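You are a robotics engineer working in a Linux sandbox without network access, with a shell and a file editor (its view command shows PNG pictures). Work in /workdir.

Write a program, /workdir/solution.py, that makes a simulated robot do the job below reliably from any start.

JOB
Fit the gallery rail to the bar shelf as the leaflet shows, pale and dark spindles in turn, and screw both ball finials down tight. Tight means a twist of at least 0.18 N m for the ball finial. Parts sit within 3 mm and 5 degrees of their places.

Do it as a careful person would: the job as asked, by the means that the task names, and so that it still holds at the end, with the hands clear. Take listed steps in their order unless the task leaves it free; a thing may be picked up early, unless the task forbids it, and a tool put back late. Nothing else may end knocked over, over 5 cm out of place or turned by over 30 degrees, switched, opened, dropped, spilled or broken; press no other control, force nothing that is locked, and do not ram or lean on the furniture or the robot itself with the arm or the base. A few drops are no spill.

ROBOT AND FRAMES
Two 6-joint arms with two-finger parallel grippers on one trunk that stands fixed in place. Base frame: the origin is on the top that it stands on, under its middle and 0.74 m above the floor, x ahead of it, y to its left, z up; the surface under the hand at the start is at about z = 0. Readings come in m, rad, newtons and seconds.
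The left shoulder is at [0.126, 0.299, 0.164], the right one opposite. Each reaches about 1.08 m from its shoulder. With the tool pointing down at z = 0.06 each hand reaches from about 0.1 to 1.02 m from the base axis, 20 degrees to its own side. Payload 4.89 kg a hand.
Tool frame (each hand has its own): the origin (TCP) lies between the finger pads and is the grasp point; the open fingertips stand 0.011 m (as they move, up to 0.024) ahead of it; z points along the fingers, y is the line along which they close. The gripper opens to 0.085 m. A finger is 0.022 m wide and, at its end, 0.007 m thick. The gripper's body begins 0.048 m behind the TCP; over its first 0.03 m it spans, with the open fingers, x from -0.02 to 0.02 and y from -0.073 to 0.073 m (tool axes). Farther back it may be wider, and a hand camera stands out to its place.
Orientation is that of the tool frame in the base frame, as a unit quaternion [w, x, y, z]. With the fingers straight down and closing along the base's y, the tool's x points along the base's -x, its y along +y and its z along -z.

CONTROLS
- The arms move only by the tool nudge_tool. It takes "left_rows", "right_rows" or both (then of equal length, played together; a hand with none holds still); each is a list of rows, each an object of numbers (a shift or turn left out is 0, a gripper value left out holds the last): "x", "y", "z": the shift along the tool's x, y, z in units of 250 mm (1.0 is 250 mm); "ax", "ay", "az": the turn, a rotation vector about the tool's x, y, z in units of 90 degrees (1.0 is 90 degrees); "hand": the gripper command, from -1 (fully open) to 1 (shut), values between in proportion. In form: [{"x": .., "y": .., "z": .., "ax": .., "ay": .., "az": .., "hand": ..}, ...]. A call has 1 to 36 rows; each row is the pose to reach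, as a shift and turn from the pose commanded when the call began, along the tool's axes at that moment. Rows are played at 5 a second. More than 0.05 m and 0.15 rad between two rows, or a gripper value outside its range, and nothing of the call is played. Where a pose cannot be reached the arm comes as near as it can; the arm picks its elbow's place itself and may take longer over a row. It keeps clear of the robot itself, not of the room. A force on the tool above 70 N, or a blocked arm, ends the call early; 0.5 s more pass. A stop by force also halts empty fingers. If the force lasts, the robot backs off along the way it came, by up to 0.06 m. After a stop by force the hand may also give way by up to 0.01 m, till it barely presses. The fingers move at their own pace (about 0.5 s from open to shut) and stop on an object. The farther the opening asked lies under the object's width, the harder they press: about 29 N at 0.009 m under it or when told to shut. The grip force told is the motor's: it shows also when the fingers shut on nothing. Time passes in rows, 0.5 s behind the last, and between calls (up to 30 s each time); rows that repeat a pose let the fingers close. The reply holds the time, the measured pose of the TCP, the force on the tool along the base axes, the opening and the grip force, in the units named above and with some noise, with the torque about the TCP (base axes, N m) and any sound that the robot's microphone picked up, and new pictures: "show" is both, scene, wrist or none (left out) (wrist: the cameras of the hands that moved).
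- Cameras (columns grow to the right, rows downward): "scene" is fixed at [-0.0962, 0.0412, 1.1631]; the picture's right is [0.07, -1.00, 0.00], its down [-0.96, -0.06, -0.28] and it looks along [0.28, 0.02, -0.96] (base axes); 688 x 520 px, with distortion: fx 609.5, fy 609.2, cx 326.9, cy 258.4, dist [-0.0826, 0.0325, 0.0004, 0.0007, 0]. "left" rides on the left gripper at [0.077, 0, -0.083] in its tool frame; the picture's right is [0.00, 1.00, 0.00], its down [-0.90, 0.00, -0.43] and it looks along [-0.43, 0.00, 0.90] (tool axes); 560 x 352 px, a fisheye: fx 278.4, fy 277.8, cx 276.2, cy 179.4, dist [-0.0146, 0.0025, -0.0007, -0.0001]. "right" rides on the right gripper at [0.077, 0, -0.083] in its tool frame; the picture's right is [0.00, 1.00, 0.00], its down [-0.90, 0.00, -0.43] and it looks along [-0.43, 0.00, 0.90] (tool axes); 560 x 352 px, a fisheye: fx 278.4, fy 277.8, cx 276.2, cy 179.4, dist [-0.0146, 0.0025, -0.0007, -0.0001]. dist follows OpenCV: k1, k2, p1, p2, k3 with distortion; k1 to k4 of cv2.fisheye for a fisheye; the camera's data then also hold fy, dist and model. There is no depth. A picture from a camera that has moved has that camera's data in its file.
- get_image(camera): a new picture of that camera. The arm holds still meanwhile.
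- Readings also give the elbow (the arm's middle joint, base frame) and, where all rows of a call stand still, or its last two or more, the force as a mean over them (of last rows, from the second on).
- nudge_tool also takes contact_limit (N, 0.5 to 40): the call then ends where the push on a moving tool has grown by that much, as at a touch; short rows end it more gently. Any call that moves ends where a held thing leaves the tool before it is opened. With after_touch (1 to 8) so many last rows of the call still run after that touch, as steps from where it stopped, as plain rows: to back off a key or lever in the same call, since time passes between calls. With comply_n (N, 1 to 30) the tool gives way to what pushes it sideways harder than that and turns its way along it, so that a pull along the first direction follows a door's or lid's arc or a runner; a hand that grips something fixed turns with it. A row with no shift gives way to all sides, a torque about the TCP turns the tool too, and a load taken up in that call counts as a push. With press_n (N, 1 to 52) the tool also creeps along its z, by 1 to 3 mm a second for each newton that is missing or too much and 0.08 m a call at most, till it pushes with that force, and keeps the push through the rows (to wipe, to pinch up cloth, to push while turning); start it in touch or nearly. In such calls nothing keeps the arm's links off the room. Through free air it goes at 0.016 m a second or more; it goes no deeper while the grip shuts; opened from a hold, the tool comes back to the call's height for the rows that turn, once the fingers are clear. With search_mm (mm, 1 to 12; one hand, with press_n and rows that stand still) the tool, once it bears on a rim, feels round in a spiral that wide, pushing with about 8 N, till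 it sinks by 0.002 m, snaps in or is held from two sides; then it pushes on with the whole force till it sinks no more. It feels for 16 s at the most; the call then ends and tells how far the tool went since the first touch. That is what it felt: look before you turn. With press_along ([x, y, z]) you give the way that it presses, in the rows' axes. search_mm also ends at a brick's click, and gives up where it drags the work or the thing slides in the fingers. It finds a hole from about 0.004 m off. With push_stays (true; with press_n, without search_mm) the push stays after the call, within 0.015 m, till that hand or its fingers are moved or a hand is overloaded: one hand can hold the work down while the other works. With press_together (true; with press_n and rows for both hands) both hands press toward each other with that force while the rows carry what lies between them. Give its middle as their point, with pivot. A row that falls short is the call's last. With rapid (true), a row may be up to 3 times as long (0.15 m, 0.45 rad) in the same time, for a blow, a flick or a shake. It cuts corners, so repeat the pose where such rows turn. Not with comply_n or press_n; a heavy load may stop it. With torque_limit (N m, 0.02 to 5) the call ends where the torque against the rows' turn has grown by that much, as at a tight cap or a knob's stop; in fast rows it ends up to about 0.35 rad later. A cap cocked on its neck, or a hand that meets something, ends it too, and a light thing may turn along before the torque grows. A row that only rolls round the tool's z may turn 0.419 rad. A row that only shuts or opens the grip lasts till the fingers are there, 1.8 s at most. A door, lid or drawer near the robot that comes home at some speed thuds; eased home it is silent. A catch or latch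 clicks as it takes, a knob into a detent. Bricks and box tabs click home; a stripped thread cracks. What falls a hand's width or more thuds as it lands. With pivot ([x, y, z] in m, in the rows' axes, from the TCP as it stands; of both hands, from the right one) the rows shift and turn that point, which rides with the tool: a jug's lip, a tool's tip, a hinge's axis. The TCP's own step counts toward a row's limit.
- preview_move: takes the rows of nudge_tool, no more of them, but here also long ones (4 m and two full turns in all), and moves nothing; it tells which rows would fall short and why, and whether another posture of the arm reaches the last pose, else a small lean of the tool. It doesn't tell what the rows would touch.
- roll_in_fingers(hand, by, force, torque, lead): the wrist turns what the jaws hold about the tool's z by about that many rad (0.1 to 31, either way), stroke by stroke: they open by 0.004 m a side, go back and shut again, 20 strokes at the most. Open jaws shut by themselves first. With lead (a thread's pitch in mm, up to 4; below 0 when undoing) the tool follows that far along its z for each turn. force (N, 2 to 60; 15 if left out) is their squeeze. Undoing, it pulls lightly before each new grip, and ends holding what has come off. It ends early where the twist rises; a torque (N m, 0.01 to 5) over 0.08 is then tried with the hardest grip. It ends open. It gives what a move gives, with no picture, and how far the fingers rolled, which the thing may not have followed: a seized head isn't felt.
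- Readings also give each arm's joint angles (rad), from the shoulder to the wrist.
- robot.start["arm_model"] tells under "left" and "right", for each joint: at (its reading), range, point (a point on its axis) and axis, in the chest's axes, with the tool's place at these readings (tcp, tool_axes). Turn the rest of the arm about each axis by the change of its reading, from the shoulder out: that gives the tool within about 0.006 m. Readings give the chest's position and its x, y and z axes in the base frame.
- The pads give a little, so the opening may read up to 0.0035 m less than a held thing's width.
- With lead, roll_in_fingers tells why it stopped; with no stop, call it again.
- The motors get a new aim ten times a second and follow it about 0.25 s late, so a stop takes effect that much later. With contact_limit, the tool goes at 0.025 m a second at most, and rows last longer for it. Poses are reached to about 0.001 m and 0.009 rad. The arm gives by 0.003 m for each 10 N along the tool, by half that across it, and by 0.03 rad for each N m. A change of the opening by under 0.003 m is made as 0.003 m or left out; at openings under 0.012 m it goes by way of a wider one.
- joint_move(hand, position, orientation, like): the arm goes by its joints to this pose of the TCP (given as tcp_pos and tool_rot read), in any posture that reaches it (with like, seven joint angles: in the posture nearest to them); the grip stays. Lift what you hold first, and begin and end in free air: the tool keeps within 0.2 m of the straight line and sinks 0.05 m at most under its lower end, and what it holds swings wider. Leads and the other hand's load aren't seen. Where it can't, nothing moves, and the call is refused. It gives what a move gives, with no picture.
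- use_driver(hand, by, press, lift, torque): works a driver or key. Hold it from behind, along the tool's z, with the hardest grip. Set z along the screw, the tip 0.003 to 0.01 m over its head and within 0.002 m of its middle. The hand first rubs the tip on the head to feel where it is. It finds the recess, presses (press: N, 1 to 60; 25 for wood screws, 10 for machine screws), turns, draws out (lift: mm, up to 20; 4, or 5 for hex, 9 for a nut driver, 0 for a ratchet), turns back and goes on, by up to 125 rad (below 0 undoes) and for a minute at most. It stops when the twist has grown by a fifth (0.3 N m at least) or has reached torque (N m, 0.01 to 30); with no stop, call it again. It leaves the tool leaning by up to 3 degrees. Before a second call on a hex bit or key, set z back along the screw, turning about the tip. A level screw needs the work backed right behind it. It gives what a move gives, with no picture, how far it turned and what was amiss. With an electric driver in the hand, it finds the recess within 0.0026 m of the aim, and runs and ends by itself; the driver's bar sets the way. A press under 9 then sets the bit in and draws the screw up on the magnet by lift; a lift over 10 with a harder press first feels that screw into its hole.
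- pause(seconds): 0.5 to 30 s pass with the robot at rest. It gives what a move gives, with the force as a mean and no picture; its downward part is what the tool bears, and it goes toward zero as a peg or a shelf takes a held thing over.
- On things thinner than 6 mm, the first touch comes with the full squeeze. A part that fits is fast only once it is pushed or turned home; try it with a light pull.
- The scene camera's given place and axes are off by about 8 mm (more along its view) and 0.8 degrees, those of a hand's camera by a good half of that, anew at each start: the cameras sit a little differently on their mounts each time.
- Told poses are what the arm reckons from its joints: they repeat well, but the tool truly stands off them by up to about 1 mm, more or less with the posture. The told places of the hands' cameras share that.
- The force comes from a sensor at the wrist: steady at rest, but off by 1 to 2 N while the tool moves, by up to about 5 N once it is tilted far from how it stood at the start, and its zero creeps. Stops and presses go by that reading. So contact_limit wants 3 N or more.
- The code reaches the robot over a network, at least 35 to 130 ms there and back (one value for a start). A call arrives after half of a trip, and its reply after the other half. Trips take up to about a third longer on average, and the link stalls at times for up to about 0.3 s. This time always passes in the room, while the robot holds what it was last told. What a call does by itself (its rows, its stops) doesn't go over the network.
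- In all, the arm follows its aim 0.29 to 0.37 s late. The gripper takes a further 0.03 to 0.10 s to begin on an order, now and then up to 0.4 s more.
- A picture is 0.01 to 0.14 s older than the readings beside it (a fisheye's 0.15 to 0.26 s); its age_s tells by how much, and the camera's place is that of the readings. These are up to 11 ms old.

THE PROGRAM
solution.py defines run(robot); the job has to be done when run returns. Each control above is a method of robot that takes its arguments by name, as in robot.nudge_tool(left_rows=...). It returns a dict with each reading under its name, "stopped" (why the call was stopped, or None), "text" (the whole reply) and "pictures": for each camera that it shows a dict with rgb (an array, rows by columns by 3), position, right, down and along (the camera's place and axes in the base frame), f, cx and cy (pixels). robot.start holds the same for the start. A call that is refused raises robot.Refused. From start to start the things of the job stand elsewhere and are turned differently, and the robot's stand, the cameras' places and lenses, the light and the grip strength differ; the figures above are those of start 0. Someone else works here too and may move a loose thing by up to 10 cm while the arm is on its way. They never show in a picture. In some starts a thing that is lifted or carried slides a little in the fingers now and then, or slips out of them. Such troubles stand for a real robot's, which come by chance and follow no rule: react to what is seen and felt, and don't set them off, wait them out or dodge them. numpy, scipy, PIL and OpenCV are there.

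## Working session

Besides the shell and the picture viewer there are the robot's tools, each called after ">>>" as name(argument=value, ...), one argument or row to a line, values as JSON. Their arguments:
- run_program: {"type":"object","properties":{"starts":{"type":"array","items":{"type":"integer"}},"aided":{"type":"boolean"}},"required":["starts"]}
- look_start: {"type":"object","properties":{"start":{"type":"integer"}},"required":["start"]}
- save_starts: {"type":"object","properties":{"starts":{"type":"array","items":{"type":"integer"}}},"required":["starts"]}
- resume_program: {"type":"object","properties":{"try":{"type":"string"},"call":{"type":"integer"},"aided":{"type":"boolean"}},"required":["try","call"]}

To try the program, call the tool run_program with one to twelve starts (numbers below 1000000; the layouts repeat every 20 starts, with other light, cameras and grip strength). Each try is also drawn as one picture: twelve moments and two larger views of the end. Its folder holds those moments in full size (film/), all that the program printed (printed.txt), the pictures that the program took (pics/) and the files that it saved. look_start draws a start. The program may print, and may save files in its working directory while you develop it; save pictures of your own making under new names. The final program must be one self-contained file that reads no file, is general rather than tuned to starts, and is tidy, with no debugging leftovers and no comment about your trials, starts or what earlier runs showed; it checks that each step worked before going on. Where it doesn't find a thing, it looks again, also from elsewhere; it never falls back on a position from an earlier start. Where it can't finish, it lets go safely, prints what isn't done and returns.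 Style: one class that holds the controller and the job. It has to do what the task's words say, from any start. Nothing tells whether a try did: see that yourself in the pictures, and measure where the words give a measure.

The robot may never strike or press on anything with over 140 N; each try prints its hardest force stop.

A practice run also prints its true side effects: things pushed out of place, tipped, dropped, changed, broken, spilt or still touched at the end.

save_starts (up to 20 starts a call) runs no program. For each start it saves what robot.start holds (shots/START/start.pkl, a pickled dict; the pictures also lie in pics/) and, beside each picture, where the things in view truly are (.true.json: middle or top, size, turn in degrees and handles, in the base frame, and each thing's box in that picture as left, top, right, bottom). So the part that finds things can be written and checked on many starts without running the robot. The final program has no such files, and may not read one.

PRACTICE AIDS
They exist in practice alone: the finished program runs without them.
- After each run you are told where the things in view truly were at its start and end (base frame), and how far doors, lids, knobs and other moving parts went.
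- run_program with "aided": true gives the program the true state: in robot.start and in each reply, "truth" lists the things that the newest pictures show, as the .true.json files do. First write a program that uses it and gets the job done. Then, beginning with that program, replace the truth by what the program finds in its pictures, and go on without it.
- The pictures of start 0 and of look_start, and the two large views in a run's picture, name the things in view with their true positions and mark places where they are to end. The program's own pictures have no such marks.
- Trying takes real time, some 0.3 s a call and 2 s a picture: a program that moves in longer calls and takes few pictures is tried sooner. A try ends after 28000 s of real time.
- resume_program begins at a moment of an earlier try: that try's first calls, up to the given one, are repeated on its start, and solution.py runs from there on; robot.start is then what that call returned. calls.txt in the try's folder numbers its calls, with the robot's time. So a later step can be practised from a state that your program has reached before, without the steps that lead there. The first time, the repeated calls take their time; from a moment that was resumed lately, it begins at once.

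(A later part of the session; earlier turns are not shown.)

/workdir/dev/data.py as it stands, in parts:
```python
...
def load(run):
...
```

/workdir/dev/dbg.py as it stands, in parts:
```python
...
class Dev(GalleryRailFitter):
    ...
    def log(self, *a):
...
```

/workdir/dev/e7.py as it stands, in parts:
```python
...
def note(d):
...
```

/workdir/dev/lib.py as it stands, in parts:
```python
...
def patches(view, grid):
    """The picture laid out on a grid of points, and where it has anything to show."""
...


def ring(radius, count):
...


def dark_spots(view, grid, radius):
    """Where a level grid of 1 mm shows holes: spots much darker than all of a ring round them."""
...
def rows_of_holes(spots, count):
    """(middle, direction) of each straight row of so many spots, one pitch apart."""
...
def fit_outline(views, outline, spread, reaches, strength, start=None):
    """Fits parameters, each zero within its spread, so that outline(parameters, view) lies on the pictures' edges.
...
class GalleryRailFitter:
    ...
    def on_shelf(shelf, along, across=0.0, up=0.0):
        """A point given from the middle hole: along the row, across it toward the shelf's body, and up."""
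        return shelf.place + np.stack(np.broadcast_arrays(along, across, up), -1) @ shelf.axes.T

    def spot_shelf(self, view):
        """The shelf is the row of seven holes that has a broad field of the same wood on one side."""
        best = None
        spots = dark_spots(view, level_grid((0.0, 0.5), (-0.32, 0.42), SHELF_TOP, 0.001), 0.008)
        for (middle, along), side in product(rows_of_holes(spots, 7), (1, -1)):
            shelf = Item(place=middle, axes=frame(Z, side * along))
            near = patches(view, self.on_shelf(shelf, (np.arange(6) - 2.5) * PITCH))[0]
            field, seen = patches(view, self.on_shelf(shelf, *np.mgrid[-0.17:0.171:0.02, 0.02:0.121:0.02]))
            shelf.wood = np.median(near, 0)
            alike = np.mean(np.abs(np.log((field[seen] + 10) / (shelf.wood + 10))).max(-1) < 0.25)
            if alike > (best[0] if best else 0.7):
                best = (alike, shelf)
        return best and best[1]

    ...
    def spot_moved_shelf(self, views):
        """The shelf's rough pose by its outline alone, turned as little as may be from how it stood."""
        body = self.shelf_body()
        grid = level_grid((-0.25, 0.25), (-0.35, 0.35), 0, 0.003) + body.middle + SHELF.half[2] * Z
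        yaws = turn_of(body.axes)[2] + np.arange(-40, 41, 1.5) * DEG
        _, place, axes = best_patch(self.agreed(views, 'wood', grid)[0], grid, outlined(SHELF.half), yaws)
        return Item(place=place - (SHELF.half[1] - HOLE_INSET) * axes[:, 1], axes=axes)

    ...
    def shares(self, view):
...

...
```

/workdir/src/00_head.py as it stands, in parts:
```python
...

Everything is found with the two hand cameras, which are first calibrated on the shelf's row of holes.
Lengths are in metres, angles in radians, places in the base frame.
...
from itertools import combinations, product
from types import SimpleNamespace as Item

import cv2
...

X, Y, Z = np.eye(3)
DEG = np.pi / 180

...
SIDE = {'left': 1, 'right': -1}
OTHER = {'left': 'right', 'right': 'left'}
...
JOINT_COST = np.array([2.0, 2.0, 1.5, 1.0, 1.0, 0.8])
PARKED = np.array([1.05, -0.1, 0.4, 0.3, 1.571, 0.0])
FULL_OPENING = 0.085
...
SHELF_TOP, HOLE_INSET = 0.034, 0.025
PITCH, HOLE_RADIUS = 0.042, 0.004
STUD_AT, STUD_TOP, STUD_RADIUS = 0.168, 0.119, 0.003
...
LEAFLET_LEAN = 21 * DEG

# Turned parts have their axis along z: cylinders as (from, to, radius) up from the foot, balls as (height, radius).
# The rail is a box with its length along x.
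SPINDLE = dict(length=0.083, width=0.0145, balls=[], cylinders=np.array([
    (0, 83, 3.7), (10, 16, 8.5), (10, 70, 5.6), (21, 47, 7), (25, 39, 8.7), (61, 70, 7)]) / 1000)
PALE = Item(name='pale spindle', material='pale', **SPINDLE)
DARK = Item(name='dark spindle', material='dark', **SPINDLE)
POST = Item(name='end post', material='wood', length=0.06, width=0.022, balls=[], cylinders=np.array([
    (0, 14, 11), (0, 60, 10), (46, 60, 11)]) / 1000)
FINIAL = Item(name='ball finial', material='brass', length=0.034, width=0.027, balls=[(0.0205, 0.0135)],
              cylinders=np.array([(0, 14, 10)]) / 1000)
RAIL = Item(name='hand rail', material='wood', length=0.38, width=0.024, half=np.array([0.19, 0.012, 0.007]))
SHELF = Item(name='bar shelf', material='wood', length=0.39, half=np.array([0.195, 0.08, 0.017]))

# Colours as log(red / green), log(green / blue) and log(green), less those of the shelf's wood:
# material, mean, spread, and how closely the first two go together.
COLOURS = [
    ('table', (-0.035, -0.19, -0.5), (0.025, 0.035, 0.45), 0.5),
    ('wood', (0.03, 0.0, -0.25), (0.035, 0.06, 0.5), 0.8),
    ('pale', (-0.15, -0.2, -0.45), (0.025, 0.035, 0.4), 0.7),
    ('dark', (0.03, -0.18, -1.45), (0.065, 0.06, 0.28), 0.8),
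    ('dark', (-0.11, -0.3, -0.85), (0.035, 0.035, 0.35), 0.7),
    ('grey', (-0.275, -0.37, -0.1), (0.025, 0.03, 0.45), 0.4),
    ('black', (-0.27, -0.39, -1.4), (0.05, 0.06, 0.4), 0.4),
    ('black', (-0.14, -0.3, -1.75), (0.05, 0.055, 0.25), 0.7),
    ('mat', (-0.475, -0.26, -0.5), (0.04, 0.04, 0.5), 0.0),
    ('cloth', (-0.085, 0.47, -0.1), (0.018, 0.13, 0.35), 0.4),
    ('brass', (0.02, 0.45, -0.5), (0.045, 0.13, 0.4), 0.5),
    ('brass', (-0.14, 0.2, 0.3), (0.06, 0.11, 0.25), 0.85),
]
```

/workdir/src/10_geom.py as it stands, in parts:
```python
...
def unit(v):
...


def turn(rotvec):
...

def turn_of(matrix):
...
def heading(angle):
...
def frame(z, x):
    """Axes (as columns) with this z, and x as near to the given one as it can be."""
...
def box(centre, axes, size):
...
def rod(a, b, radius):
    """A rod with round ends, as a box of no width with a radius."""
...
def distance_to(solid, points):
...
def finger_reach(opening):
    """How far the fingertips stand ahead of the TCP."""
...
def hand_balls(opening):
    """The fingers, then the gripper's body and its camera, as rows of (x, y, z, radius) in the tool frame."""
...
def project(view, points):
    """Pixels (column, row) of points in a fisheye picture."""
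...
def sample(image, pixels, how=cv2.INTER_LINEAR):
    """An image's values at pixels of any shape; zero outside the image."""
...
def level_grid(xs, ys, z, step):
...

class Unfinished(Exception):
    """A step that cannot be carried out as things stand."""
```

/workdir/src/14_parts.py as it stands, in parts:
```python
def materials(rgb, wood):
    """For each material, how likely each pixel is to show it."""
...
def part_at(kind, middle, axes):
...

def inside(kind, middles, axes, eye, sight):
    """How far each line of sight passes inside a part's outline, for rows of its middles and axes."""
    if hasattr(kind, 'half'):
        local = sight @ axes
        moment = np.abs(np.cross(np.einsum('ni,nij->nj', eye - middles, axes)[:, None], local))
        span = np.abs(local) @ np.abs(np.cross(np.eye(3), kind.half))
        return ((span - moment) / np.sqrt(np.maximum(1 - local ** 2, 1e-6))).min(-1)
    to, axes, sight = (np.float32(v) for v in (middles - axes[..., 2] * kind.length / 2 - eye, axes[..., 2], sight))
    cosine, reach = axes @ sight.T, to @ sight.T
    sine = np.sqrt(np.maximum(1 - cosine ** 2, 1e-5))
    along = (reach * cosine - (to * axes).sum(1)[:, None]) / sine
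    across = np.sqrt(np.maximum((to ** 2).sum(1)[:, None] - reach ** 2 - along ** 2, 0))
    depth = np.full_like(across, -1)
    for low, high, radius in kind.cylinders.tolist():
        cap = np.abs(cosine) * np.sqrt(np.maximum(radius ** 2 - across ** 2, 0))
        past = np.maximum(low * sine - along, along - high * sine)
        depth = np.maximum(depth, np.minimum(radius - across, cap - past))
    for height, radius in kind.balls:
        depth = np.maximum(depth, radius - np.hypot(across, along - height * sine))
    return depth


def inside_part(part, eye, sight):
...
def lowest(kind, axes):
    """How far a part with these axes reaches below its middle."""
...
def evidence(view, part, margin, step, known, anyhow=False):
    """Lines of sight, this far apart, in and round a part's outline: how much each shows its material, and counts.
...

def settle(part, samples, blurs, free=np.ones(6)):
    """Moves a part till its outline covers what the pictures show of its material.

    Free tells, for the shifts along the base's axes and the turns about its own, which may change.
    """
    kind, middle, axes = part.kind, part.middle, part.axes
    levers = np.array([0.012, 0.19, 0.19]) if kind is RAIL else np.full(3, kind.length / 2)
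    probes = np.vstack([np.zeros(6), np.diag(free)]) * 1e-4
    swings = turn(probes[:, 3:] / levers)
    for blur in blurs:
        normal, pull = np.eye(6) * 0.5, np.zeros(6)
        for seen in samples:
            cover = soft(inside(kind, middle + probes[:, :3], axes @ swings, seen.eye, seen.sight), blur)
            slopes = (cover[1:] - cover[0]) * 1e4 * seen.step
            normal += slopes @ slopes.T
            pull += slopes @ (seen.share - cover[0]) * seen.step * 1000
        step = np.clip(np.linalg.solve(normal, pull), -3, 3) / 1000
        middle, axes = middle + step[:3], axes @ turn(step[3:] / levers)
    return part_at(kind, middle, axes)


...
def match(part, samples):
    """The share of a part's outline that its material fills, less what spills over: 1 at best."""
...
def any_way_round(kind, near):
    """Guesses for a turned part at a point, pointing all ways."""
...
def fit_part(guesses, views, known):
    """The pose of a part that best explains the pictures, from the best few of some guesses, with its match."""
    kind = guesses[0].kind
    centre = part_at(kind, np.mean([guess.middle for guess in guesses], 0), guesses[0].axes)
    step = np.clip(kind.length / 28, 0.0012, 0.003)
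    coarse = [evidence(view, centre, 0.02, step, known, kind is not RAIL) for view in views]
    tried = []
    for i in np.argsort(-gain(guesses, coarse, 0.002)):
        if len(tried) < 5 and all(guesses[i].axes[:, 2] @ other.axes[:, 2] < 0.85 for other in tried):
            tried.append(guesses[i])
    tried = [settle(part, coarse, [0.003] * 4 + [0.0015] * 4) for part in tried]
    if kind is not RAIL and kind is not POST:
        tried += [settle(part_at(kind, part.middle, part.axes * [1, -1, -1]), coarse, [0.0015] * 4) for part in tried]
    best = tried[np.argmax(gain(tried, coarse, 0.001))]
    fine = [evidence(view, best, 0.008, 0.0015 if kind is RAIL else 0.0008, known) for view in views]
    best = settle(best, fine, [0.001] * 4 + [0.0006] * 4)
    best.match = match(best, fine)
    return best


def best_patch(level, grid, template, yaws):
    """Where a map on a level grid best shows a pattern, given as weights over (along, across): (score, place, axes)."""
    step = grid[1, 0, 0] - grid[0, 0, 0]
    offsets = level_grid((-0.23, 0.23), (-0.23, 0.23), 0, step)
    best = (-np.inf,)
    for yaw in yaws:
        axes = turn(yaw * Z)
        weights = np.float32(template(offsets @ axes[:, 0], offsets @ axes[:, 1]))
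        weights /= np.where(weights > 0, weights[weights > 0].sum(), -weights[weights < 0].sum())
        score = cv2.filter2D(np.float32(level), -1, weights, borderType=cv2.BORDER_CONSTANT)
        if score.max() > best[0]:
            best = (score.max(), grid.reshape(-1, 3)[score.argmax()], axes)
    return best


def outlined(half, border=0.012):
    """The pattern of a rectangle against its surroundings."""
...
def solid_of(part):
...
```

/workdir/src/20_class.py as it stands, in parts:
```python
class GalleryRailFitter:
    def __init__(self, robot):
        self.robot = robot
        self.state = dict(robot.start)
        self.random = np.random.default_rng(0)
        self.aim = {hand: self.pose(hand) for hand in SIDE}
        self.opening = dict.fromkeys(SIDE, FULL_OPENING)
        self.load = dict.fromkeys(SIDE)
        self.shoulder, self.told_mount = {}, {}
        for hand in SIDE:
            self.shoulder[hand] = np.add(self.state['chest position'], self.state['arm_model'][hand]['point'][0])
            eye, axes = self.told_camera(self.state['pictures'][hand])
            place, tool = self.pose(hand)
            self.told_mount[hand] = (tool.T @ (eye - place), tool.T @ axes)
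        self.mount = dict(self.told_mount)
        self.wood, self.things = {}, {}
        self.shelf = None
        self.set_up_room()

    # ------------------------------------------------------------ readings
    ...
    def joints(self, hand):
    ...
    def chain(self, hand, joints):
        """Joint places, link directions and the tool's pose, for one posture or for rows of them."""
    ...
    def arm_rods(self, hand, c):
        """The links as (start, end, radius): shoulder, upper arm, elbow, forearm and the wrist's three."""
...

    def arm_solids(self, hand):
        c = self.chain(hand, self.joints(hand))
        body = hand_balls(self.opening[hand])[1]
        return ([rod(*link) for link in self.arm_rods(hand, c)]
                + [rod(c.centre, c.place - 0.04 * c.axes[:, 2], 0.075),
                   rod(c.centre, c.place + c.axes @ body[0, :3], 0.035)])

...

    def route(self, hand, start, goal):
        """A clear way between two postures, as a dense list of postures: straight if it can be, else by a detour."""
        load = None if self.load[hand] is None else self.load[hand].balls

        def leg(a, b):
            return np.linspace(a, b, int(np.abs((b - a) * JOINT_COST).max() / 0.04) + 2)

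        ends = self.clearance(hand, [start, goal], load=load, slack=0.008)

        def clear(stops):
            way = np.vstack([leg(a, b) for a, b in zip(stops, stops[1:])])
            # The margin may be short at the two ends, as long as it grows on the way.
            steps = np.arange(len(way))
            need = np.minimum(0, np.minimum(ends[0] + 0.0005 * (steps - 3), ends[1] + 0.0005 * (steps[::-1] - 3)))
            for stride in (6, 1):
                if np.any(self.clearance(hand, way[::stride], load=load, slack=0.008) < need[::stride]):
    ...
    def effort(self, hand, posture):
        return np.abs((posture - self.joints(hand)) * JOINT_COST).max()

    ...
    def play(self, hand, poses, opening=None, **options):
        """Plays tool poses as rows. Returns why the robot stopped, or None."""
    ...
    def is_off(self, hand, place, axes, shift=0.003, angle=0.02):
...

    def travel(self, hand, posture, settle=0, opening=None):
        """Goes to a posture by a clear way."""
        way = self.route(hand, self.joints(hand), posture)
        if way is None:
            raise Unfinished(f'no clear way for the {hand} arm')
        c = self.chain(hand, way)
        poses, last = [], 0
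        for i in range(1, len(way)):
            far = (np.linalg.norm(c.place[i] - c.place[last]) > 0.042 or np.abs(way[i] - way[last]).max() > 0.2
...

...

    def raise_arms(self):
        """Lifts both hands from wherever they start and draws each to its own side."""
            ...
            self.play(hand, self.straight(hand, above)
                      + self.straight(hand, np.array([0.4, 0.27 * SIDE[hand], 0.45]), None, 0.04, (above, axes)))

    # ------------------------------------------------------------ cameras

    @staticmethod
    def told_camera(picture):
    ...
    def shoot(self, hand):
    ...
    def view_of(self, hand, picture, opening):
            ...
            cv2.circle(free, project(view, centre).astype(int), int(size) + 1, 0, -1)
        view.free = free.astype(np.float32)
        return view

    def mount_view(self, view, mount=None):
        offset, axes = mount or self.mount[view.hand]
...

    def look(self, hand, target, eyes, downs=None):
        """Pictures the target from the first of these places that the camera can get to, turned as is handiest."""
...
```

View /workdir/v/a.png

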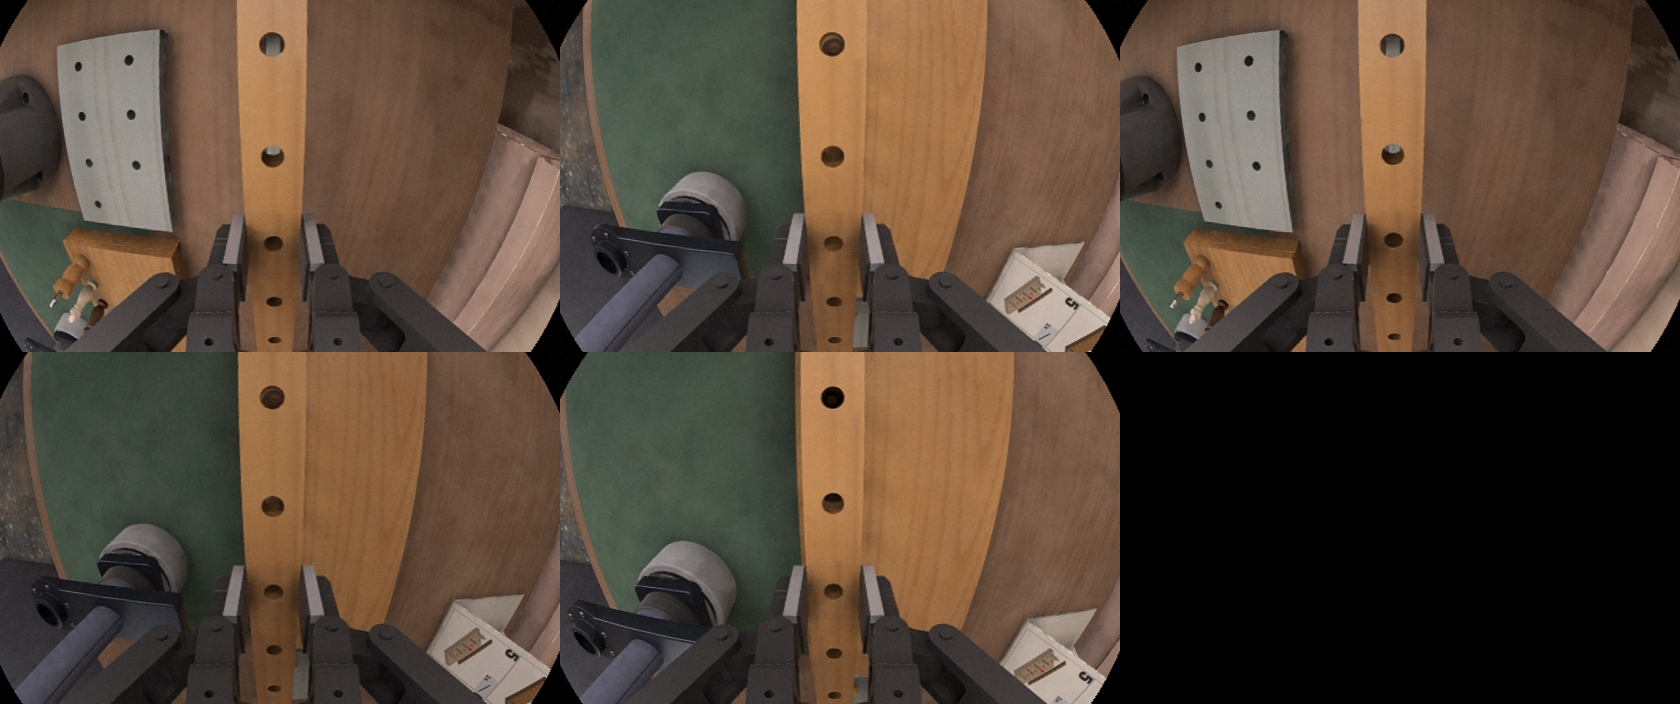

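```bash
cd /workdir && python - <<'EOF'
s=open('src/00_head.py').read()
s=s.replace("from types import SimpleNamespace as Item\n","from types import SimpleNamespace\n")
s=s.replace("X, Y, Z = np.eye(3)\n",'''
class Item(SimpleNamespace):
    """A plain record that equals itself alone."""
    __eq__, __ne__, __hash__ = object.__eq__, object.__ne__, object.__hash__


class Setback(Exception):
    """A step that did not work out as things stood."""


X, Y, Z = np.eye(3)
''')
a=s.index('# Turned parts'); b=s.index('# Colours as')
s=s[:a]+'''# Turned parts have their axis along z: cylinders as (from, to, radius) up from the foot, balls as (height, radius).
# Boxes have their length along x. A part is pinched at `grip` over its middle, where it is `width` across, with the
# fingertips `depth` beyond that point; it comes to its seat from `rise` above.
SPINDLE = dict(length=0.083, width=0.0145, grip=0.024, depth=0.021, rise=0.04, balls=[], cylinders=np.array([
    (0, 83, 3.7), (10, 16, 8.5), (10, 70, 5.6), (21, 47, 7), (25, 39, 8.7), (61, 70, 7)]) / 1000)
PALE = Item(name='pale spindle', material='pale', **SPINDLE)
DARK = Item(name='dark spindle', material='dark', **SPINDLE)
POST = Item(name='end post', material='wood', length=0.06, width=0.022, grip=0.019, depth=0.018, rise=0.11, balls=[],
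            cylinders=np.array([(0, 14, 11), (0, 60, 10), (46, 60, 11)]) / 1000)
FINIAL = Item(name='ball finial', material='brass', length=0.034, width=0.027, grip=0.0035, depth=0.011, rise=0.035,
              balls=[(0.0205, 0.0135)], cylinders=np.array([(0, 14, 10)]) / 1000)
RAIL = Item(name='hand rail', material='wood', length=0.38, width=0.024, grip=0.0, depth=0.007, rise=0.055,
            half=np.array([0.19, 0.012, 0.007]))
RAIL_ON_EDGE = Item(name='hand rail', material='wood', length=0.38, width=0.014, grip=0.007, depth=0.005, rise=0.055,
                    half=np.array([0.19, 0.007, 0.012]))
SHELF = Item(name='bar shelf', material='wood', length=0.39, half=np.array([0.195, 0.08, 0.017]))

# The leaflet's steps: each part, its place along the row of holes, and the height of its middle over the shelf.
STEPS = ([(PALE, k * PITCH, 0.0315) for k in (-3, -1, 1, 3)] + [(DARK, k * PITCH, 0.0315) for k in (-2, 0, 2)]
         + [(POST, k * STUD_AT, 0.03) for k in (-1, 1)] + [(RAIL, 0, 0.067)]
         + [(FINIAL, k * STUD_AT, 0.091) for k in (-1, 1)])

# The bench in stretches: the hand that pictures each, its middle, half its width, and the camera's places.
STRETCHES = [
    ('left', (0.23, -0.28), 0.22, [(0.23, -0.2, 0.33), (0.33, -0.08, 0.3), (0.16, -0.08, 0.28)]),
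    ('right', (0.32, 0.38), 0.22, [(0.24, 0.27, 0.3), (0.39, 0.3, 0.27), (0.33, 0.2, 0.33), (0.27, 0.33, 0.28)]),
    ('right', (0.15, 0.04), 0.24, [(0.14, 0.12, 0.33), (0.2, -0.04, 0.33), (0.3, 0.06, 0.3)]),
    ('right', (0.46, 0.14), 0.22, [(0.46, 0.22, 0.33), (0.42, 0.04, 0.35), (0.33, 0.14, 0.3)]),
]

'''+s[b:]
open('src/00_head.py','w').write(s)

s=open('src/10_geom.py').read()
s=s[:s.index("\n\nclass Unfinished")]+"\n"
open('src/10_geom.py','w').write(s.rstrip('\n')+'\n')

s=open('src/14_parts.py').read()
s=s.replace("offsets = level_grid((-0.23, 0.23), (-0.23, 0.23), 0, step)","span = (-step * (0.23 // step), 0.23)\n    offsets = level_grid(span, span, 0, step)")
s=s.replace("""    Free tells, for the shifts along the base's axes and the turns about its own, which may change.""","""    Free tells which of the shifts along its axes and the turns about them may change.""")
s=s.replace("middle + probes[:, :3], axes @ swings","middle + probes[:, :3] @ axes.T, axes @ swings").replace("middle, axes = middle + step[:3], axes","middle, axes = middle + axes @ step[:3], axes")
s=s.replace("def settle(part, samples, blurs, free=np.ones(6)):","def settle(part, samples, blurs, free=(1,) * 6):")
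s=s.replace("""    best.match = match(best, fine)
    return best
""","""    best = squared_up(best, fine)
    best.match = match(best, fine)
    return best


def squared_up(part, samples):
    \"\"\"A part that nearly stands upright does so exactly, and a rail that nearly lies on a face lies flat on it.\"\"\"
    kind, axes = part.kind, part.axes
    if kind is RAIL:
        roll = np.arctan2(axes[2, 1], axes[2, 2])
        quarters = np.round(roll / (np.pi / 2))
        if abs(roll - quarters * np.pi / 2) < 10 * DEG:
            axes = axes @ turn((quarters * np.pi / 2 - roll) * X)
        axes = axes @ turn(-np.pi * (quarters // 2) * X)
        return settle(part_at(kind, part.middle, axes), samples, [0.0006] * 3, (1, 1, 1, 0, 1, 1))
    if axes[2, 2] < (0 if kind is POST else -1 if kind is FINIAL else -0.8):
        axes = axes * [1, -1, -1]
    if tilt_of(axes) < (18 if kind is FINIAL else 8) * DEG:
        axes = np.eye(3)
    return settle(part_at(kind, part.middle, axes), samples, [0.0006] * 3, (1, 1, 1, 0, 0, 0))
""")
s=s.replace("def inside(kind,",'''def tilt_of(axes):
    return np.arccos(np.clip(axes[2, 2], -1, 1))


def inside(kind,''')
s+='''

def balls_of(part):
    """A part as rows of (x, y, z, radius)."""
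    solid = solid_of(part)
    long = np.argmax(solid.half)
    radius = solid.radius + np.sort(solid.half)[1]
    stops = np.linspace(-1, 1, int(solid.half[long] / 0.007) + 2) * solid.half[long]
    return np.column_stack([solid.centre + stops[:, None] * solid.axes[:, long], np.full(len(stops), radius)])


def spins_of(part):
    """All the ways to give the axes of a part as it lies."""
    if hasattr(part.kind, 'half'):
        return [part_at(part.kind, part.middle, part.axes * [k, k, 1]) for k in (1, -1)]
    axes = frame(part.axes[:, 2], Z + 1e-3 * X)
    return [part_at(part.kind, part.middle, axes @ turn(spin * DEG * Z)) for spin in range(0, 360, 15)]


def tool_for(part, hold):
    """The tool's pose with a part in this pose, where hold is the part's pose in the tool frame."""
    axes = part.axes @ hold.axes.T
    return part.middle - axes @ hold.middle, axes


def carried(hold, place, axes):
    return part_at(hold.kind, place + axes @ hold.middle, axes @ hold.axes)


def hold_of(part, place, axes):
    return part_at(part.kind, (part.middle - place) @ axes, axes.T @ part.axes)


def pinched(part, lean):
    """How to hold a part with the tool leaning so from its z: deep in the fingers, but with them off its ground."""
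    kind = part.kind
    axes = (turn(lean * Y) * [-1, 1, -1]).T
    down = -(part.axes @ axes.T)[2]
    corner = 0.011 * np.clip(down[0] / 0.3, -1, 1)
    drop = kind.depth * down[2] + 0.011 * abs(down[0]) + (kind.width / 2 + 0.012) * abs(down[1])
    room = lowest(kind, part.axes) + kind.grip * part.axes[2, 2] - 0.0025
    outward = np.clip((drop - room) / (kind.depth * down[2] + corner * down[0]), 0, 0.8)
    pad = np.array([outward * corner, 0, finger_reach(kind.width) - kind.depth * (1 - outward)])
    return part_at(kind, pad - kind.grip * axes[:, 2], axes)
'''
open('src/14_parts.py','w').write(s)

s=open('src/20_class.py').read()
s=s.replace("Unfinished","Setback")
s=s.replace("""        self.wood, self.things = {}, {}
        self.shelf = None
        self.set_up_room()
""","""        self.wood, self.shelf = {}, None
        self.seats = [Item(kind=kind, along=along, up=up, filled=False, done=False, tries=0) for kind, along, up in STEPS]
        self.loose, self.clutter, self.blocked = [], np.zeros((0, 3)), []
        self.hand, self.stretch = 'left', 0
        self.set_up_room()
""")
a=s.index("    def arm_solids"); b=s.index("    def route")
s=s[:a]+'''    def arm_solids(self, hand, posture):
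        c = self.chain(hand, posture)
        camera = hand_balls(FULL_OPENING)[1][0, :3]
        return ([rod(*link) for link in self.arm_rods(hand, c)]
                + [rod(c.centre, c.place - 0.04 * c.axes[:, 2], 0.075), rod(c.centre, c.place + c.axes @ camera, 0.035)])

    # ------------------------------------------------------------ finding a way

    def set_up_room(self):
        """The bounds that the arms keep to, the robot's own parts, and room for what is not yet seen."""
        self.bounds = [box([1.17, 0, 0], np.eye(3), [1, 3, 3]), box([0, 1.11, 0], np.eye(3), [3, 1, 3]),
                       box([0, -1.07, 0], np.eye(3), [3, 1, 3])]
        self.bases = {hand: rod(top * [1, 1, 0], top, 0.068) for hand, top in self.shoulder.items()}
        self.mast = [box([0, 0, 0.05], np.eye(3), [0.14, 0.11, 0.1]), rod([0, 0, 0.1], [-0.15, 0, 0.8], 0.03),
                     rod([-0.15, -0.05, 0.85], [-0.15, 0.05, 0.85], 0.09)]
        self.idle = {hand: self.arm_solids(hand, PARKED) for hand in SIDE}
        self.leaflet = box([0.59, -0.3, 0.135], np.eye(3), [0.42, 0.56, 0.27])
        self.unseen = [box([0.3, 0.1, 0.06], np.eye(3), [0.4, 1.0, 0.12])]

    def known(self, but=None):
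        """The shelf, the parts fitted to it and the loose parts."""
        if self.shelf is None:
            return []
        fitted = [self.seated(seat) for seat in self.seats if seat.filled and seat is not but]
        return [self.shelf_body()] + fitted + [part for part in self.loose if part is not but]

    def obstacles(self, but=None):
        solids = [self.leaflet] + self.unseen + [solid_of(part) for part in self.known(but)]
        for along in (-STUD_AT, STUD_AT) if self.shelf else ():
            if getattr(but, 'along', None) != along:
                top = self.on_shelf(self.shelf, along, 0, STUD_TOP - SHELF_TOP - STUD_RADIUS)
                solids.append(rod(top * [1, 1, 0], top, STUD_RADIUS))
        return solids

    def clearance(self, hand, postures, opening=None, but=None, moving=False):
        """For each posture, the room left beyond the safety margins.

        On the move, the hand and its load keep wider of things, and above all that may lie about on the bench.
        """
        c = self.chain(hand, np.atleast_2d(postures))
        fingers, body = hand_balls(self.opening[hand] if opening is None else opening)
        local = np.vstack([fingers, body + [0, 0, 0, 0.003]])
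        if moving:
            local = np.vstack([local] + ([balls_of(self.load[hand])] if self.load[hand] else [])) + [0, 0, 0, 0.008]
        points, radii = [c.place[:, None] + local[:, :3] @ c.axes.transpose(0, 2, 1)], [local[:, 3]]
        links = self.arm_rods(hand, c)
        for (a, b, radius), count in zip(links, (5, 9, 4, 11, 5, 4, 3)):
            points.append(a[:, None] + (b - a)[:, None] * np.linspace(0, 1, count)[:, None])
            radii.append(np.full(count, radius + 0.005))
        tool, tool_radii = points[0][:, len(fingers):], radii[0][len(fingers):]
        points, radii = np.concatenate(points, 1), np.concatenate(radii)
        room = (points[..., 2] - radii).min(1) - 0.04 * moving
        room += 0.01 * (room > 0)
        own = self.mast + [self.bases[OTHER[hand]]] + self.idle[OTHER[hand]]
        low, high = points.min(1), points.max(1)
        for solid, margin in [(s, 0) for s in self.bounds + self.obstacles(but)] + [(s, 0.012) for s in own]:
            size = np.abs(solid.axes) @ solid.half + solid.radius + 0.11
            near = np.all((low < solid.centre + size) & (high > solid.centre - size), 1)
            room[near] = np.minimum(room[near], (distance_to(solid, points[near]) - radii).min(1) - margin)
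        room = np.minimum(room, (distance_to(self.bases[hand], tool) - tool_radii).min(1) - 0.015)
        for a, b, radius in links[:5]:
            along = (b - a)[:, None]
            t = np.clip(((tool - a[:, None]) * along).sum(-1) / (along ** 2).sum(-1), 0, 1)
            gap = np.linalg.norm(tool - a[:, None] - t[..., None] * along, axis=-1) - tool_radii - radius
            room = np.minimum(room, gap.min(1) - 0.017)
        return room

'''+s[b:]
s=s.replace("""        load = None if self.load[hand] is None else self.load[hand].balls

        def leg""","""        def leg""")
s=s.replace("load=load, slack=0.008","moving=True")
s=s.replace("""        return np.abs((posture - self.joints(hand)) * JOINT_COST).max()""","""        return np.abs((posture - self.joints(hand)) * JOINT_COST).max(-1)""")
a=s.index("    def travel"); b=s.index("    def raise_arms")
s=s[:a]+'''    def shift(self, hand, shifts, **options):
        """Plays shifts, along the base's axes, from the pose that was last commanded."""
        place, axes = self.aim[hand]
        return self.play(hand, [(place + shift, axes) for shift in shifts], **options)

    def travel(self, hand, posture, settle=0, opening=None):
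        """Goes to a posture by a clear way, with the other arm parked. Tells whether it got there."""
        if posture is not PARKED:
            self.park(OTHER[hand])
            self.hand = hand
        if opening is not None:
            self.opening[hand] = max(opening, self.opening[hand])
        way = self.route(hand, self.joints(hand), posture)
        if way is None:
            return False
        c = self.chain(hand, way)
        poses, last = [], 0
        for i in range(1, len(way)):
            far = (np.linalg.norm(c.place[i] - c.place[last]) > 0.042 or np.abs(way[i] - way[last]).max() > 0.2
                   or np.linalg.norm(turn_of(c.axes[last].T @ c.axes[i])) > 0.135)
            if far:
                last = i - 1
                poses.append((c.place[last], c.axes[last]))
        poses += [(c.place[-1], c.axes[-1])] * (1 + settle)
        stopped = self.play(hand, poses, opening)
        if stopped:
            raise Setback(f'the {hand} arm was stopped on its way: {stopped}')
        return not self.is_off(hand, *poses[-1], 0.006, 0.04)

    def grip(self, hand, opening):
        self.play(hand, [self.aim[hand]], opening)

    def park(self, hand):
        if np.abs(self.joints(hand) - PARKED).max() > 0.1 and not self.travel(hand, PARKED):
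            raise Setback(f'the {hand} arm could not be parked')

'''+s[b:]
s=s.replace('''(above, axes)))
''','''(above, axes)))
        self.idle['left'] = self.arm_solids('left', self.joints('left'))
        self.park('right')
        self.idle['left'] = self.arm_solids('left', PARKED)
''')
s=s.replace("        view.free = free.astype(np.float32)\n","        view.free = free.astype(np.float32)\n        if hand in self.wood:\n            view.shares = materials(view.rgb, self.wood[hand])\n")
a=s.index("    def look(")
s=s[:a]+'''    def viewpoints(self, hand, target, eyes, downs):
        """(eye, posture) for each way in which the camera can picture the target from one of these places."""
        offset, mount = self.mount[hand]
        found = []
        for eye, down in product(eyes, downs):
            axes = frame(target - eye, np.cross(down, target - eye)) @ turn(-0.17 * X) @ mount.T
            posture = self.posture(hand, eye - axes @ offset, axes)
            if posture is not None:
                found.append((eye, posture))
        rooms = self.clearance(hand, [q for _, q in found], self.looking_opening(hand), moving=True) if found else []
        return [viewpoint for viewpoint, room in zip(found, rooms) if room > 0.002]

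    def looking_opening(self, hand):
        return None if self.load[hand] else FULL_OPENING

    def picture_from(self, hand, postures):
        for posture in postures[:4]:
            if self.travel(hand, posture, 2, self.looking_opening(hand)):
                return [self.shoot(hand)]
        return []

    def look(self, hand, target, eye, downs):
        """A list of one picture of the target, from this place or the nearest that the camera can get to."""
        eyes = [eye + up * Z + aside * heading(a) for up in (0, 0.04, 0.09) for aside, a in
                [(0, 0)] + list(product((0.04, 0.09), np.arange(4) * np.pi / 2))]
        found = self.viewpoints(hand, target, eyes, downs)
        found.sort(key=lambda view: np.linalg.norm(view[0] - eye) + 0.01 * self.effort(hand, view[1]))
        return self.picture_from(hand, [posture for _, posture in found])

    def look_round(self, hand, target, distance, count, but=None):
        """Pictures of a target from directions well apart, in which nothing stands before it."""
        around = [heading(a * DEG) for a in range(0, 360, 30)]
        eyes = [target + distance * far * (np.cos(lean) * Z + np.sin(lean) * out)
                for far, lean in ((1, 0.35), (1, 0.7), (1.4, 0.6)) for out in around]
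        solids = self.obstacles(but)[1:] + self.mast + list(self.bases.values())
        solids = [solid for solid in solids if distance_to(solid, target) > 0]
        found = self.viewpoints(hand, target, eyes, around)
        if not found:
            return []
        eyes, postures = map(np.array, zip(*found))
        lines = target + unit(eyes - target)[:, None] * np.arange(0.02, 0.1, 0.01)[:, None]
        gaps = np.min([distance_to(solid, lines).min(1) for solid in solids], 0)
        merit = 40 * np.minimum(gaps, 0.014) - np.linalg.norm(eyes - target, axis=1) / distance * 0.6
        views = []
        for _ in range(count):
            apart = np.min([np.arccos(np.clip(unit(eyes - target) @ unit(view.eye - target), -1, 1)) for view in views]
                           + [1 - 0.3 * unit(eyes - target)[:, 2] ** 2 * (not views)], 0)
            views += self.picture_from(hand, postures[np.argsort(0.12 * self.effort(hand, postures) - apart - merit)])
        return views
'''
open('src/20_class.py','w').write(s)
EOF
cat > src/30_shelf.py <<'EOF'

    # ------------------------------------------------------------ the shelf

    @staticmethod
    def on_shelf(shelf, along, across=0.0, up=0.0):
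        """A point given from the middle hole: along the row, across it toward the shelf's body, and up."""
        return shelf.place + np.stack(np.broadcast_arrays(along, across, up), -1) @ shelf.axes.T

    def shelf_body(self):
        return part_at(SHELF, self.on_shelf(self.shelf, 0, SHELF.half[1] - HOLE_INSET, -SHELF.half[2]), self.shelf.axes)

    def seated(self, seat):
        return part_at(seat.kind, self.on_shelf(self.shelf, seat.along, 0, seat.up), self.shelf.axes)

    def spot_shelf(self, view):
        """The shelf is the row of seven holes that has a broad field of the same wood on one side."""
        best = None
        spots = dark_spots(view, level_grid((0.0, 0.5), (-0.32, 0.42), SHELF_TOP, 0.001), 0.008)
        for (middle, along), side in product(rows_of_holes(spots, 7), (1, -1)):
            shelf = Item(place=middle, axes=frame(Z, side * along))
            wood = np.median(patches(view, self.on_shelf(shelf, (np.arange(6) - 2.5) * PITCH))[0], 0)
            field, seen = patches(view, self.on_shelf(shelf, *np.mgrid[-0.17:0.171:0.02, 0.02:0.121:0.02]))
            alike = np.mean(np.abs(np.log((field[seen] + 10) / (wood + 10))).max(-1) < 0.25)
            if alike > (best[0] if best else 0.7):
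                best = (alike, shelf)
        return best and best[1]

    def calibrate(self, hand, views, shelf):
        """Fits the camera's mount and the shelf's pose together to the holes in these views; tells how well they fit."""
        rim = np.tile(ring(1, 16), (7, 1))
        holes = np.repeat((np.arange(7) - 3) * PITCH, 16)[:, None] * X
        offset, axes = self.told_mount[hand]

        def mount(p):
            return offset + p[:3], axes @ turn(p[3:6])

        def outline(p, view):
            turned = turn(p[9] * Z) @ shelf.axes
            points = shelf.place + p[6:9] + (holes + (HOLE_RADIUS + p[10]) * rim) @ turned.T
            return self.mount_view(view, mount(p)), points, rim @ turned.T, 1.0

        spread = np.array([0.004] * 3 + [0.01] * 3 + [0.01, 0.01, 0.001, 0.03, 0.0005])
        # The holes are first paired by their middles, which works from farther off than their rims do.
        pairs = []
        for view in views:
            grid = self.on_shelf(shelf, *np.mgrid[-0.15:0.15:0.001, -0.025:0.025:0.001])
            spots = dark_spots(self.mount_view(view, self.told_mount[hand]), grid, 0.008)
            number = np.round((spots - shelf.place) @ shelf.axes[:, 0] / PITCH).astype(int)
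            pairs.append((np.clip(number + 3, 0, 6), project(view, spots)))

        def misses(scaled):
            outlines = (outline(scaled * spread, view) for view in views)
            return np.concatenate([(project(view, points.reshape(7, -1, 3).mean(1))[numbers] - pixels).ravel()
                                   for (view, points, *_), (numbers, pixels) in zip(outlines, pairs)] + [scaled])

        rough = least_squares(misses, np.zeros(len(spread)), loss='soft_l1').x * spread
        p, share = fit_outline(views, outline, spread, (2, 1.5, 1.5), darker_inside, rough)
        self.mount[hand] = mount(p)
        shelf.place, shelf.axes = shelf.place + p[6:9], turn(p[9] * Z) @ shelf.axes
        between = self.on_shelf(shelf, *np.mgrid[-0.15:0.151:0.01, 0.015:0.061:0.015])
        colours = [rgb[seen] for rgb, seen in (patches(self.mount_view(view), between) for view in views)]
        self.wood[hand] = np.median(np.vstack(colours), 0)
        self.note('calibrated', hand, share, p * 1000, shelf.place)
        return share

    def get_to_know_shelf(self, hand):
        """Finds the empty shelf, and learns from it where this hand's camera sits and how it sees the wood."""
        s = SIDE[hand]
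        for x, y in ((0.24, 0.05), (0.3, 0.12), (0.2, -0.03), (0.36, 0.03)):
            views = self.look(hand, np.array([x - 0.03, y, SHELF_TOP]), np.array([x, y, 0.42]), [X, -X])
            shelf = views and self.spot_shelf(views[0])
            if shelf:
                for eye, down in (([0.03, 0, 0.21], X), ([0.06, -0.08 * s, 0.21], s * Y),
                                  ([0.14, 0, 0.2], -X), ([0.04, 0.1 * s, 0.21], -s * Y)):
                    views += self.look(hand, shelf.place, shelf.place + eye, [down])
                if len(views) > 3 and self.calibrate(hand, views, shelf) > 0.85:
                    self.shelf, self.shelf_level[hand] = shelf, shelf.place[2]
                    return
        raise Setback('the shelf was not found')

    def fit_shelf(self, views, guess, hidden_by=()):
        """Measures the shelf anew by its top's edges and its open holes, from a guess. Tells whether they fit."""
        long, short = np.arange(-0.18, 0.181, 0.008), np.arange(-0.01, 0.121, 0.005)
        edges = [(long, -HOLE_INSET, Y), (long, 2 * SHELF.half[1] - HOLE_INSET, -Y),
                 (-SHELF.half[0], short, X), (SHELF.half[0], short, -X)]
        edges = [(np.column_stack(np.broadcast_arrays(along, across, 0)), inward) for along, across, inward in edges]
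        rim = np.tile(ring(1, 16), (7, 1))
        points = np.vstack([line for line, _ in edges]
                           + [np.repeat(np.arange(-3, 4) * PITCH, 16)[:, None] * X + (HOLE_RADIUS - 0.0003) * rim])
        toward_wood = np.vstack([np.tile(inward, (len(line), 1)) for line, inward in edges] + [rim])
        level = np.append(guess.place[:2], self.shelf_level[views[0].hand])

        def placed(p):
            return Item(place=level + np.append(p[:2], 0), axes=turn(p[2] * Z) @ guess.axes)

        before, self.shelf = self.shelf, placed(np.zeros(3))
        weights = {}
        for view in views:
            sight = unit(self.on_shelf(self.shelf, *points.T) - view.eye)
            weights[view] = np.ones(len(points))
            for part in self.known()[1:] + list(hidden_by):
                weights[view] *= inside_part(part, view.eye, sight) < -0.003

        def outline(p, view):
            return view, self.on_shelf(placed(p), *points.T), toward_wood @ placed(p).axes.T, weights[view]

        p, share = fit_outline(views, outline, np.array([0.005, 0.005, 0.03]), (6, 3, 1.5, 1.5), darker_inside)
        self.shelf = placed(p) if share > 0.65 else before
        self.note('shelf', round(share, 2), (placed(p).place - before.place) * 1000, round(p[2] / DEG, 2))
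        return share > 0.65

    def spot_moved_shelf(self, views):
        """The shelf's rough pose by its outline alone, turned as little as may be from how it stood."""
        body = self.shelf_body()
        grid = level_grid((-0.25, 0.25), (-0.35, 0.35), 0, 0.003) + body.middle + SHELF.half[2] * Z
        yaws = turn_of(body.axes)[2] + np.arange(-40, 41, 1.5) * DEG
        _, place, axes = best_patch(self.agreed(views, 'wood', grid)[0], grid, outlined(SHELF.half), yaws)
        return Item(place=place - (SHELF.half[1] - HOLE_INSET) * axes[:, 1], axes=axes)

    def measure_shelf(self, hand, along=0.0):
        """Pictures the shelf from over its body, so that what stands on it shows against the bench behind."""
        for across, up in ((0.1, 0.2), (0.05, 0.32), (0.14, 0.28)):
            views = self.look(hand, self.on_shelf(self.shelf, along, 0, 0.03),
                              self.on_shelf(self.shelf, along / 2, across, up), [X, -X])
            if views and (self.fit_shelf(views, self.shelf) or self.fit_shelf(views, self.spot_moved_shelf(views))):
                return views
        raise Setback('the shelf could not be measured')

    def match_at(self, seat, views):
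        """How well the pictures show a seat's part in its seat; a finial may still stand proud of it."""
        part, matches = self.seated(seat), []
        for proud in (0, 0.003, 0.006) if seat.kind is FINIAL else (0,):
            raised = part_at(part.kind, part.middle + proud * Z, part.axes)
            matches.append(match(raised, [evidence(view, raised, 0.006, 0.001, self.known(seat)) for view in views]))
        return max(matches)

    def check_seats(self, hand, seat, expected):
        """Looks whether this seat holds its part, and whether the parts that could be knocked out are still there."""
        views = self.measure_shelf(hand, seat.along)
        capped = any(other.filled for other in self.seats if other.kind is RAIL)
        for other in self.seats:
            if other is seat or (other.filled and not capped and other.kind in (PALE, DARK)):
                wanted = expected if other is seat else True
                found = self.match_at(other, views)
                self.note('  seat', other.kind.name, round(other.along, 3), round(found, 2))
                if not wanted or found < 0.4:
                    closer = self.look_round(hand, self.seated(other).middle, 0.16, 3, other)
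                    found = self.match_at(other, closer + views)
                    self.note('  closer', round(found, 2))
                other.filled = found > 0.3
                other.done = other.filled and (other.done or other.kind not in (RAIL, FINIAL))
EOF
cat > src/40_find.py <<'EOF'

    # ------------------------------------------------------------ finding the parts

    @staticmethod
    def agreed(views, material, grid, known=(), blur=0.0):
        """How much the views together show a material at these points, and how many of them see each point."""
        total, count = np.zeros((2,) + grid.shape[:-1])
        for view in views:
            pixels, share = project(view, grid), view.shares[material]
            if blur:
                share = cv2.GaussianBlur(share, (0, 0), blur * view.focus[0] / view.eye[2])
            seen = sample(view.free, pixels) > 0.99
            for part in known:
                if part.kind.material == material:
                    seen[seen] = inside_part(part, view.eye, unit(grid[seen] - view.eye)) < -0.002
            total, count = total + sample(share, pixels) * seen, count + seen
        return total / np.maximum(count, 1), count

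    def detect_turned(self, kind, views, centre, radius, count):
        """Adds up to so many turned parts of a kind, within a square round a point, to the loose parts."""
        grid = np.stack([level_grid((-radius, radius), (-radius, radius), z, 0.004)
                         for z in (0.01, 0.022, 0.035, 0.048, 0.06)]) + centre * [1, 1, 0]
        share, seen = self.agreed(views, kind.material, grid, self.known(), 0.003)
        score = share * seen / (seen + 0.3) * (seen >= 2)
        level, score = score.argmax(0), cv2.GaussianBlur(score.max(0), (0, 0), 1)
        peaks = np.argwhere((score > 0.4) & (score == cv2.dilate(score, np.ones((7, 7)))))
        peaks = [grid[level[i, j], i, j] for i, j in sorted(peaks, key=lambda at: -score[tuple(at)])]
        solids = [self.leaflet] + self.mast + list(self.bases.values())
        tries = count + 8
        for near in peaks:
            taken = solids + [solid_of(part) for part in self.known() if part.kind is kind]
            if count and tries and all(distance_to(solid, near) > 0.006 for solid in taken):
                tries -= 1
                count -= self.take_in(fit_part(any_way_round(kind, near), views, self.known()))

    def detect_rail(self, views, centre, radius):
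        best = []
        for z in (0.02, 0.045, 0.115):
            grid = level_grid((-radius - 0.15, radius + 0.15), (-radius - 0.15, radius + 0.15), z, 0.004) + centre * [1, 1, 0]
            wood = self.agreed(views, 'wood', grid, self.known())[0]
            best.append(best_patch(wood, grid, outlined(RAIL.half), np.arange(0, 180, 2.5) * DEG))
        score, place, axes = max(best, key=lambda patch: patch[0])
        if score > 0.25:
            guesses = [part_at(RAIL, place + up * Z, axes @ turn(roll * DEG * X))
                       for roll in (-45, 0, 45, 90) for up in (-0.012, -0.006, 0, 0.008)]
            self.take_in(fit_part(guesses, views, self.known()))

    def take_in(self, part):
        """Accepts a fitted part if it matches the pictures and rests on something."""
        bottom = part.middle[2] - lowest(part.kind, part.axes)
        good = part.match > 0.5 and -0.008 < bottom < (0.13 if part.kind is RAIL else 0.055)
        self.note('  found' if good else '  rejected', self.describe(part))
        if good:
            self.loose.append(part)
        return good

    def missing(self, kind):
        return (sum(seat.kind is kind and not seat.filled for seat in self.seats)
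                - sum(part.kind is kind for part in self.loose + [self.load[hand] for hand in SIDE if self.load[hand]]))

    def survey(self, hand, centre, radius, eyes):
        """Pictures a stretch of the bench and finds afresh what lies in it."""
        centre = np.append(centre, 0.02)
        views = [view for eye in eyes for view in self.look(hand, centre, np.array(eye), [X, -X])]
        if len(views) < 2:
            return
        self.loose = [part for part in self.loose if np.abs(part.middle - centre)[:2].max() > radius - 0.03]
        if self.missing(RAIL):
            self.detect_rail(views, centre, radius)
        for kind in (PALE, POST, FINIAL, DARK):
            if self.missing(kind):
                self.detect_turned(kind, views, centre, radius, self.missing(kind))
        self.map_clutter(views, centre, radius)

    def find_leaflet(self, hand):
        """The leaflet stands like a roof on the bench: its front board leans back from where the paper begins."""
        def front_edge(along, back):
            paper = (np.abs(along) < 0.21) & (back > 0) & (back < 0.03)
            return 2.0 * paper - ((np.abs(along) < 0.228) & (np.abs(back) < 0.03))

        grid = level_grid((0.3, 0.65), (-0.7, 0.1), 0, 0.004)
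        for eye in ([0.3, -0.18, 0.42], [0.33, -0.08, 0.45]):
            views = self.look(hand, np.array([0.43, -0.27, 0]), np.array(eye), [X, -X])
            score, place, axes = best_patch(self.agreed(views, 'grey', grid)[0], grid, front_edge,
                                            np.arange(-120, -59, 1.5) * DEG)
            self.note('leaflet', score, place, turn_of(axes)[2] / DEG)
            if score > 0.4:
                leaning = axes @ turn(-LEAFLET_LEAN * X)
                self.leaflet = box(place + leaning @ [0, 0.08, 0.143], leaning, [0.44, 0.172, 0.3])
                return

    def map_clutter(self, views, centre, radius):
        """Notes points on the low things that the fingers should keep off: boards, rests and the duster."""
        points = [self.clutter[np.abs(self.clutter - centre)[:, :2].max(1) > radius]]
        for material, z in (('grey', 0.006), ('cloth', 0.006), ('cloth', 0.014), ('cloth', 0.022), ('cloth', 0.03)):
            grid = level_grid((-radius, radius), (-radius, radius), z, 0.004) + centre * [1, 1, 0]
            share = self.agreed(views, material, grid)[0]
            points.append(grid[cv2.morphologyEx(np.uint8(share > 0.7), cv2.MORPH_OPEN, np.ones((3, 3))) > 0])
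        self.clutter = np.vstack(points)

    def find(self, kind):
        """The loose parts of a kind; the bench is searched, stretch by stretch, if none is known."""
        for _ in range(len(STRETCHES) + 1):
            parts = [part for part in self.loose if part.kind is kind]
            if parts:
                return parts
            self.survey(*STRETCHES[self.stretch])
            self.stretch = (self.stretch + 1) % len(STRETCHES)
        raise Setback(f'no loose {kind.name} was found')

    def inspect(self, hand, part):
        """Measures a loose part from close by, as it lies now."""
        kind = part.kind
        views = self.look_round(hand, part.middle, 0.22 if kind is RAIL else 0.15, 3, part)
        self.loose.remove(part)
        if len(views) > 1:
            fresh = fit_part([part], views, self.known())
            if kind is not RAIL and (fresh.match < 0.6 or tilt_of(fresh.axes) > 0):
                fresh = max(fresh, fit_part(any_way_round(kind, part.middle), views, self.known()), key=lambda p: p.match)
            if self.take_in(fresh):
                self.map_clutter(views, fresh.middle, 0.07)
                return fresh
        self.look_near(hand, part)
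        raise Setback(f'the {kind.name} was not where it had been')

    def look_near(self, hand, part):
        """Surveys the place where a part was last seen."""
        x, y = part.middle[:2]
        self.survey(hand, (x, y), 0.18, [(x, y, 0.33), (x + 0.1, y + 0.1 * SIDE[hand], 0.3), (x - 0.06, y + 0.12 * SIDE[hand], 0.3)])
EOF
sed -i 's/self.wood, self.shelf = {}, None/self.wood, self.shelf, self.shelf_level = {}, None, {}/' src/20_class.py
```

```text
(no output)
```

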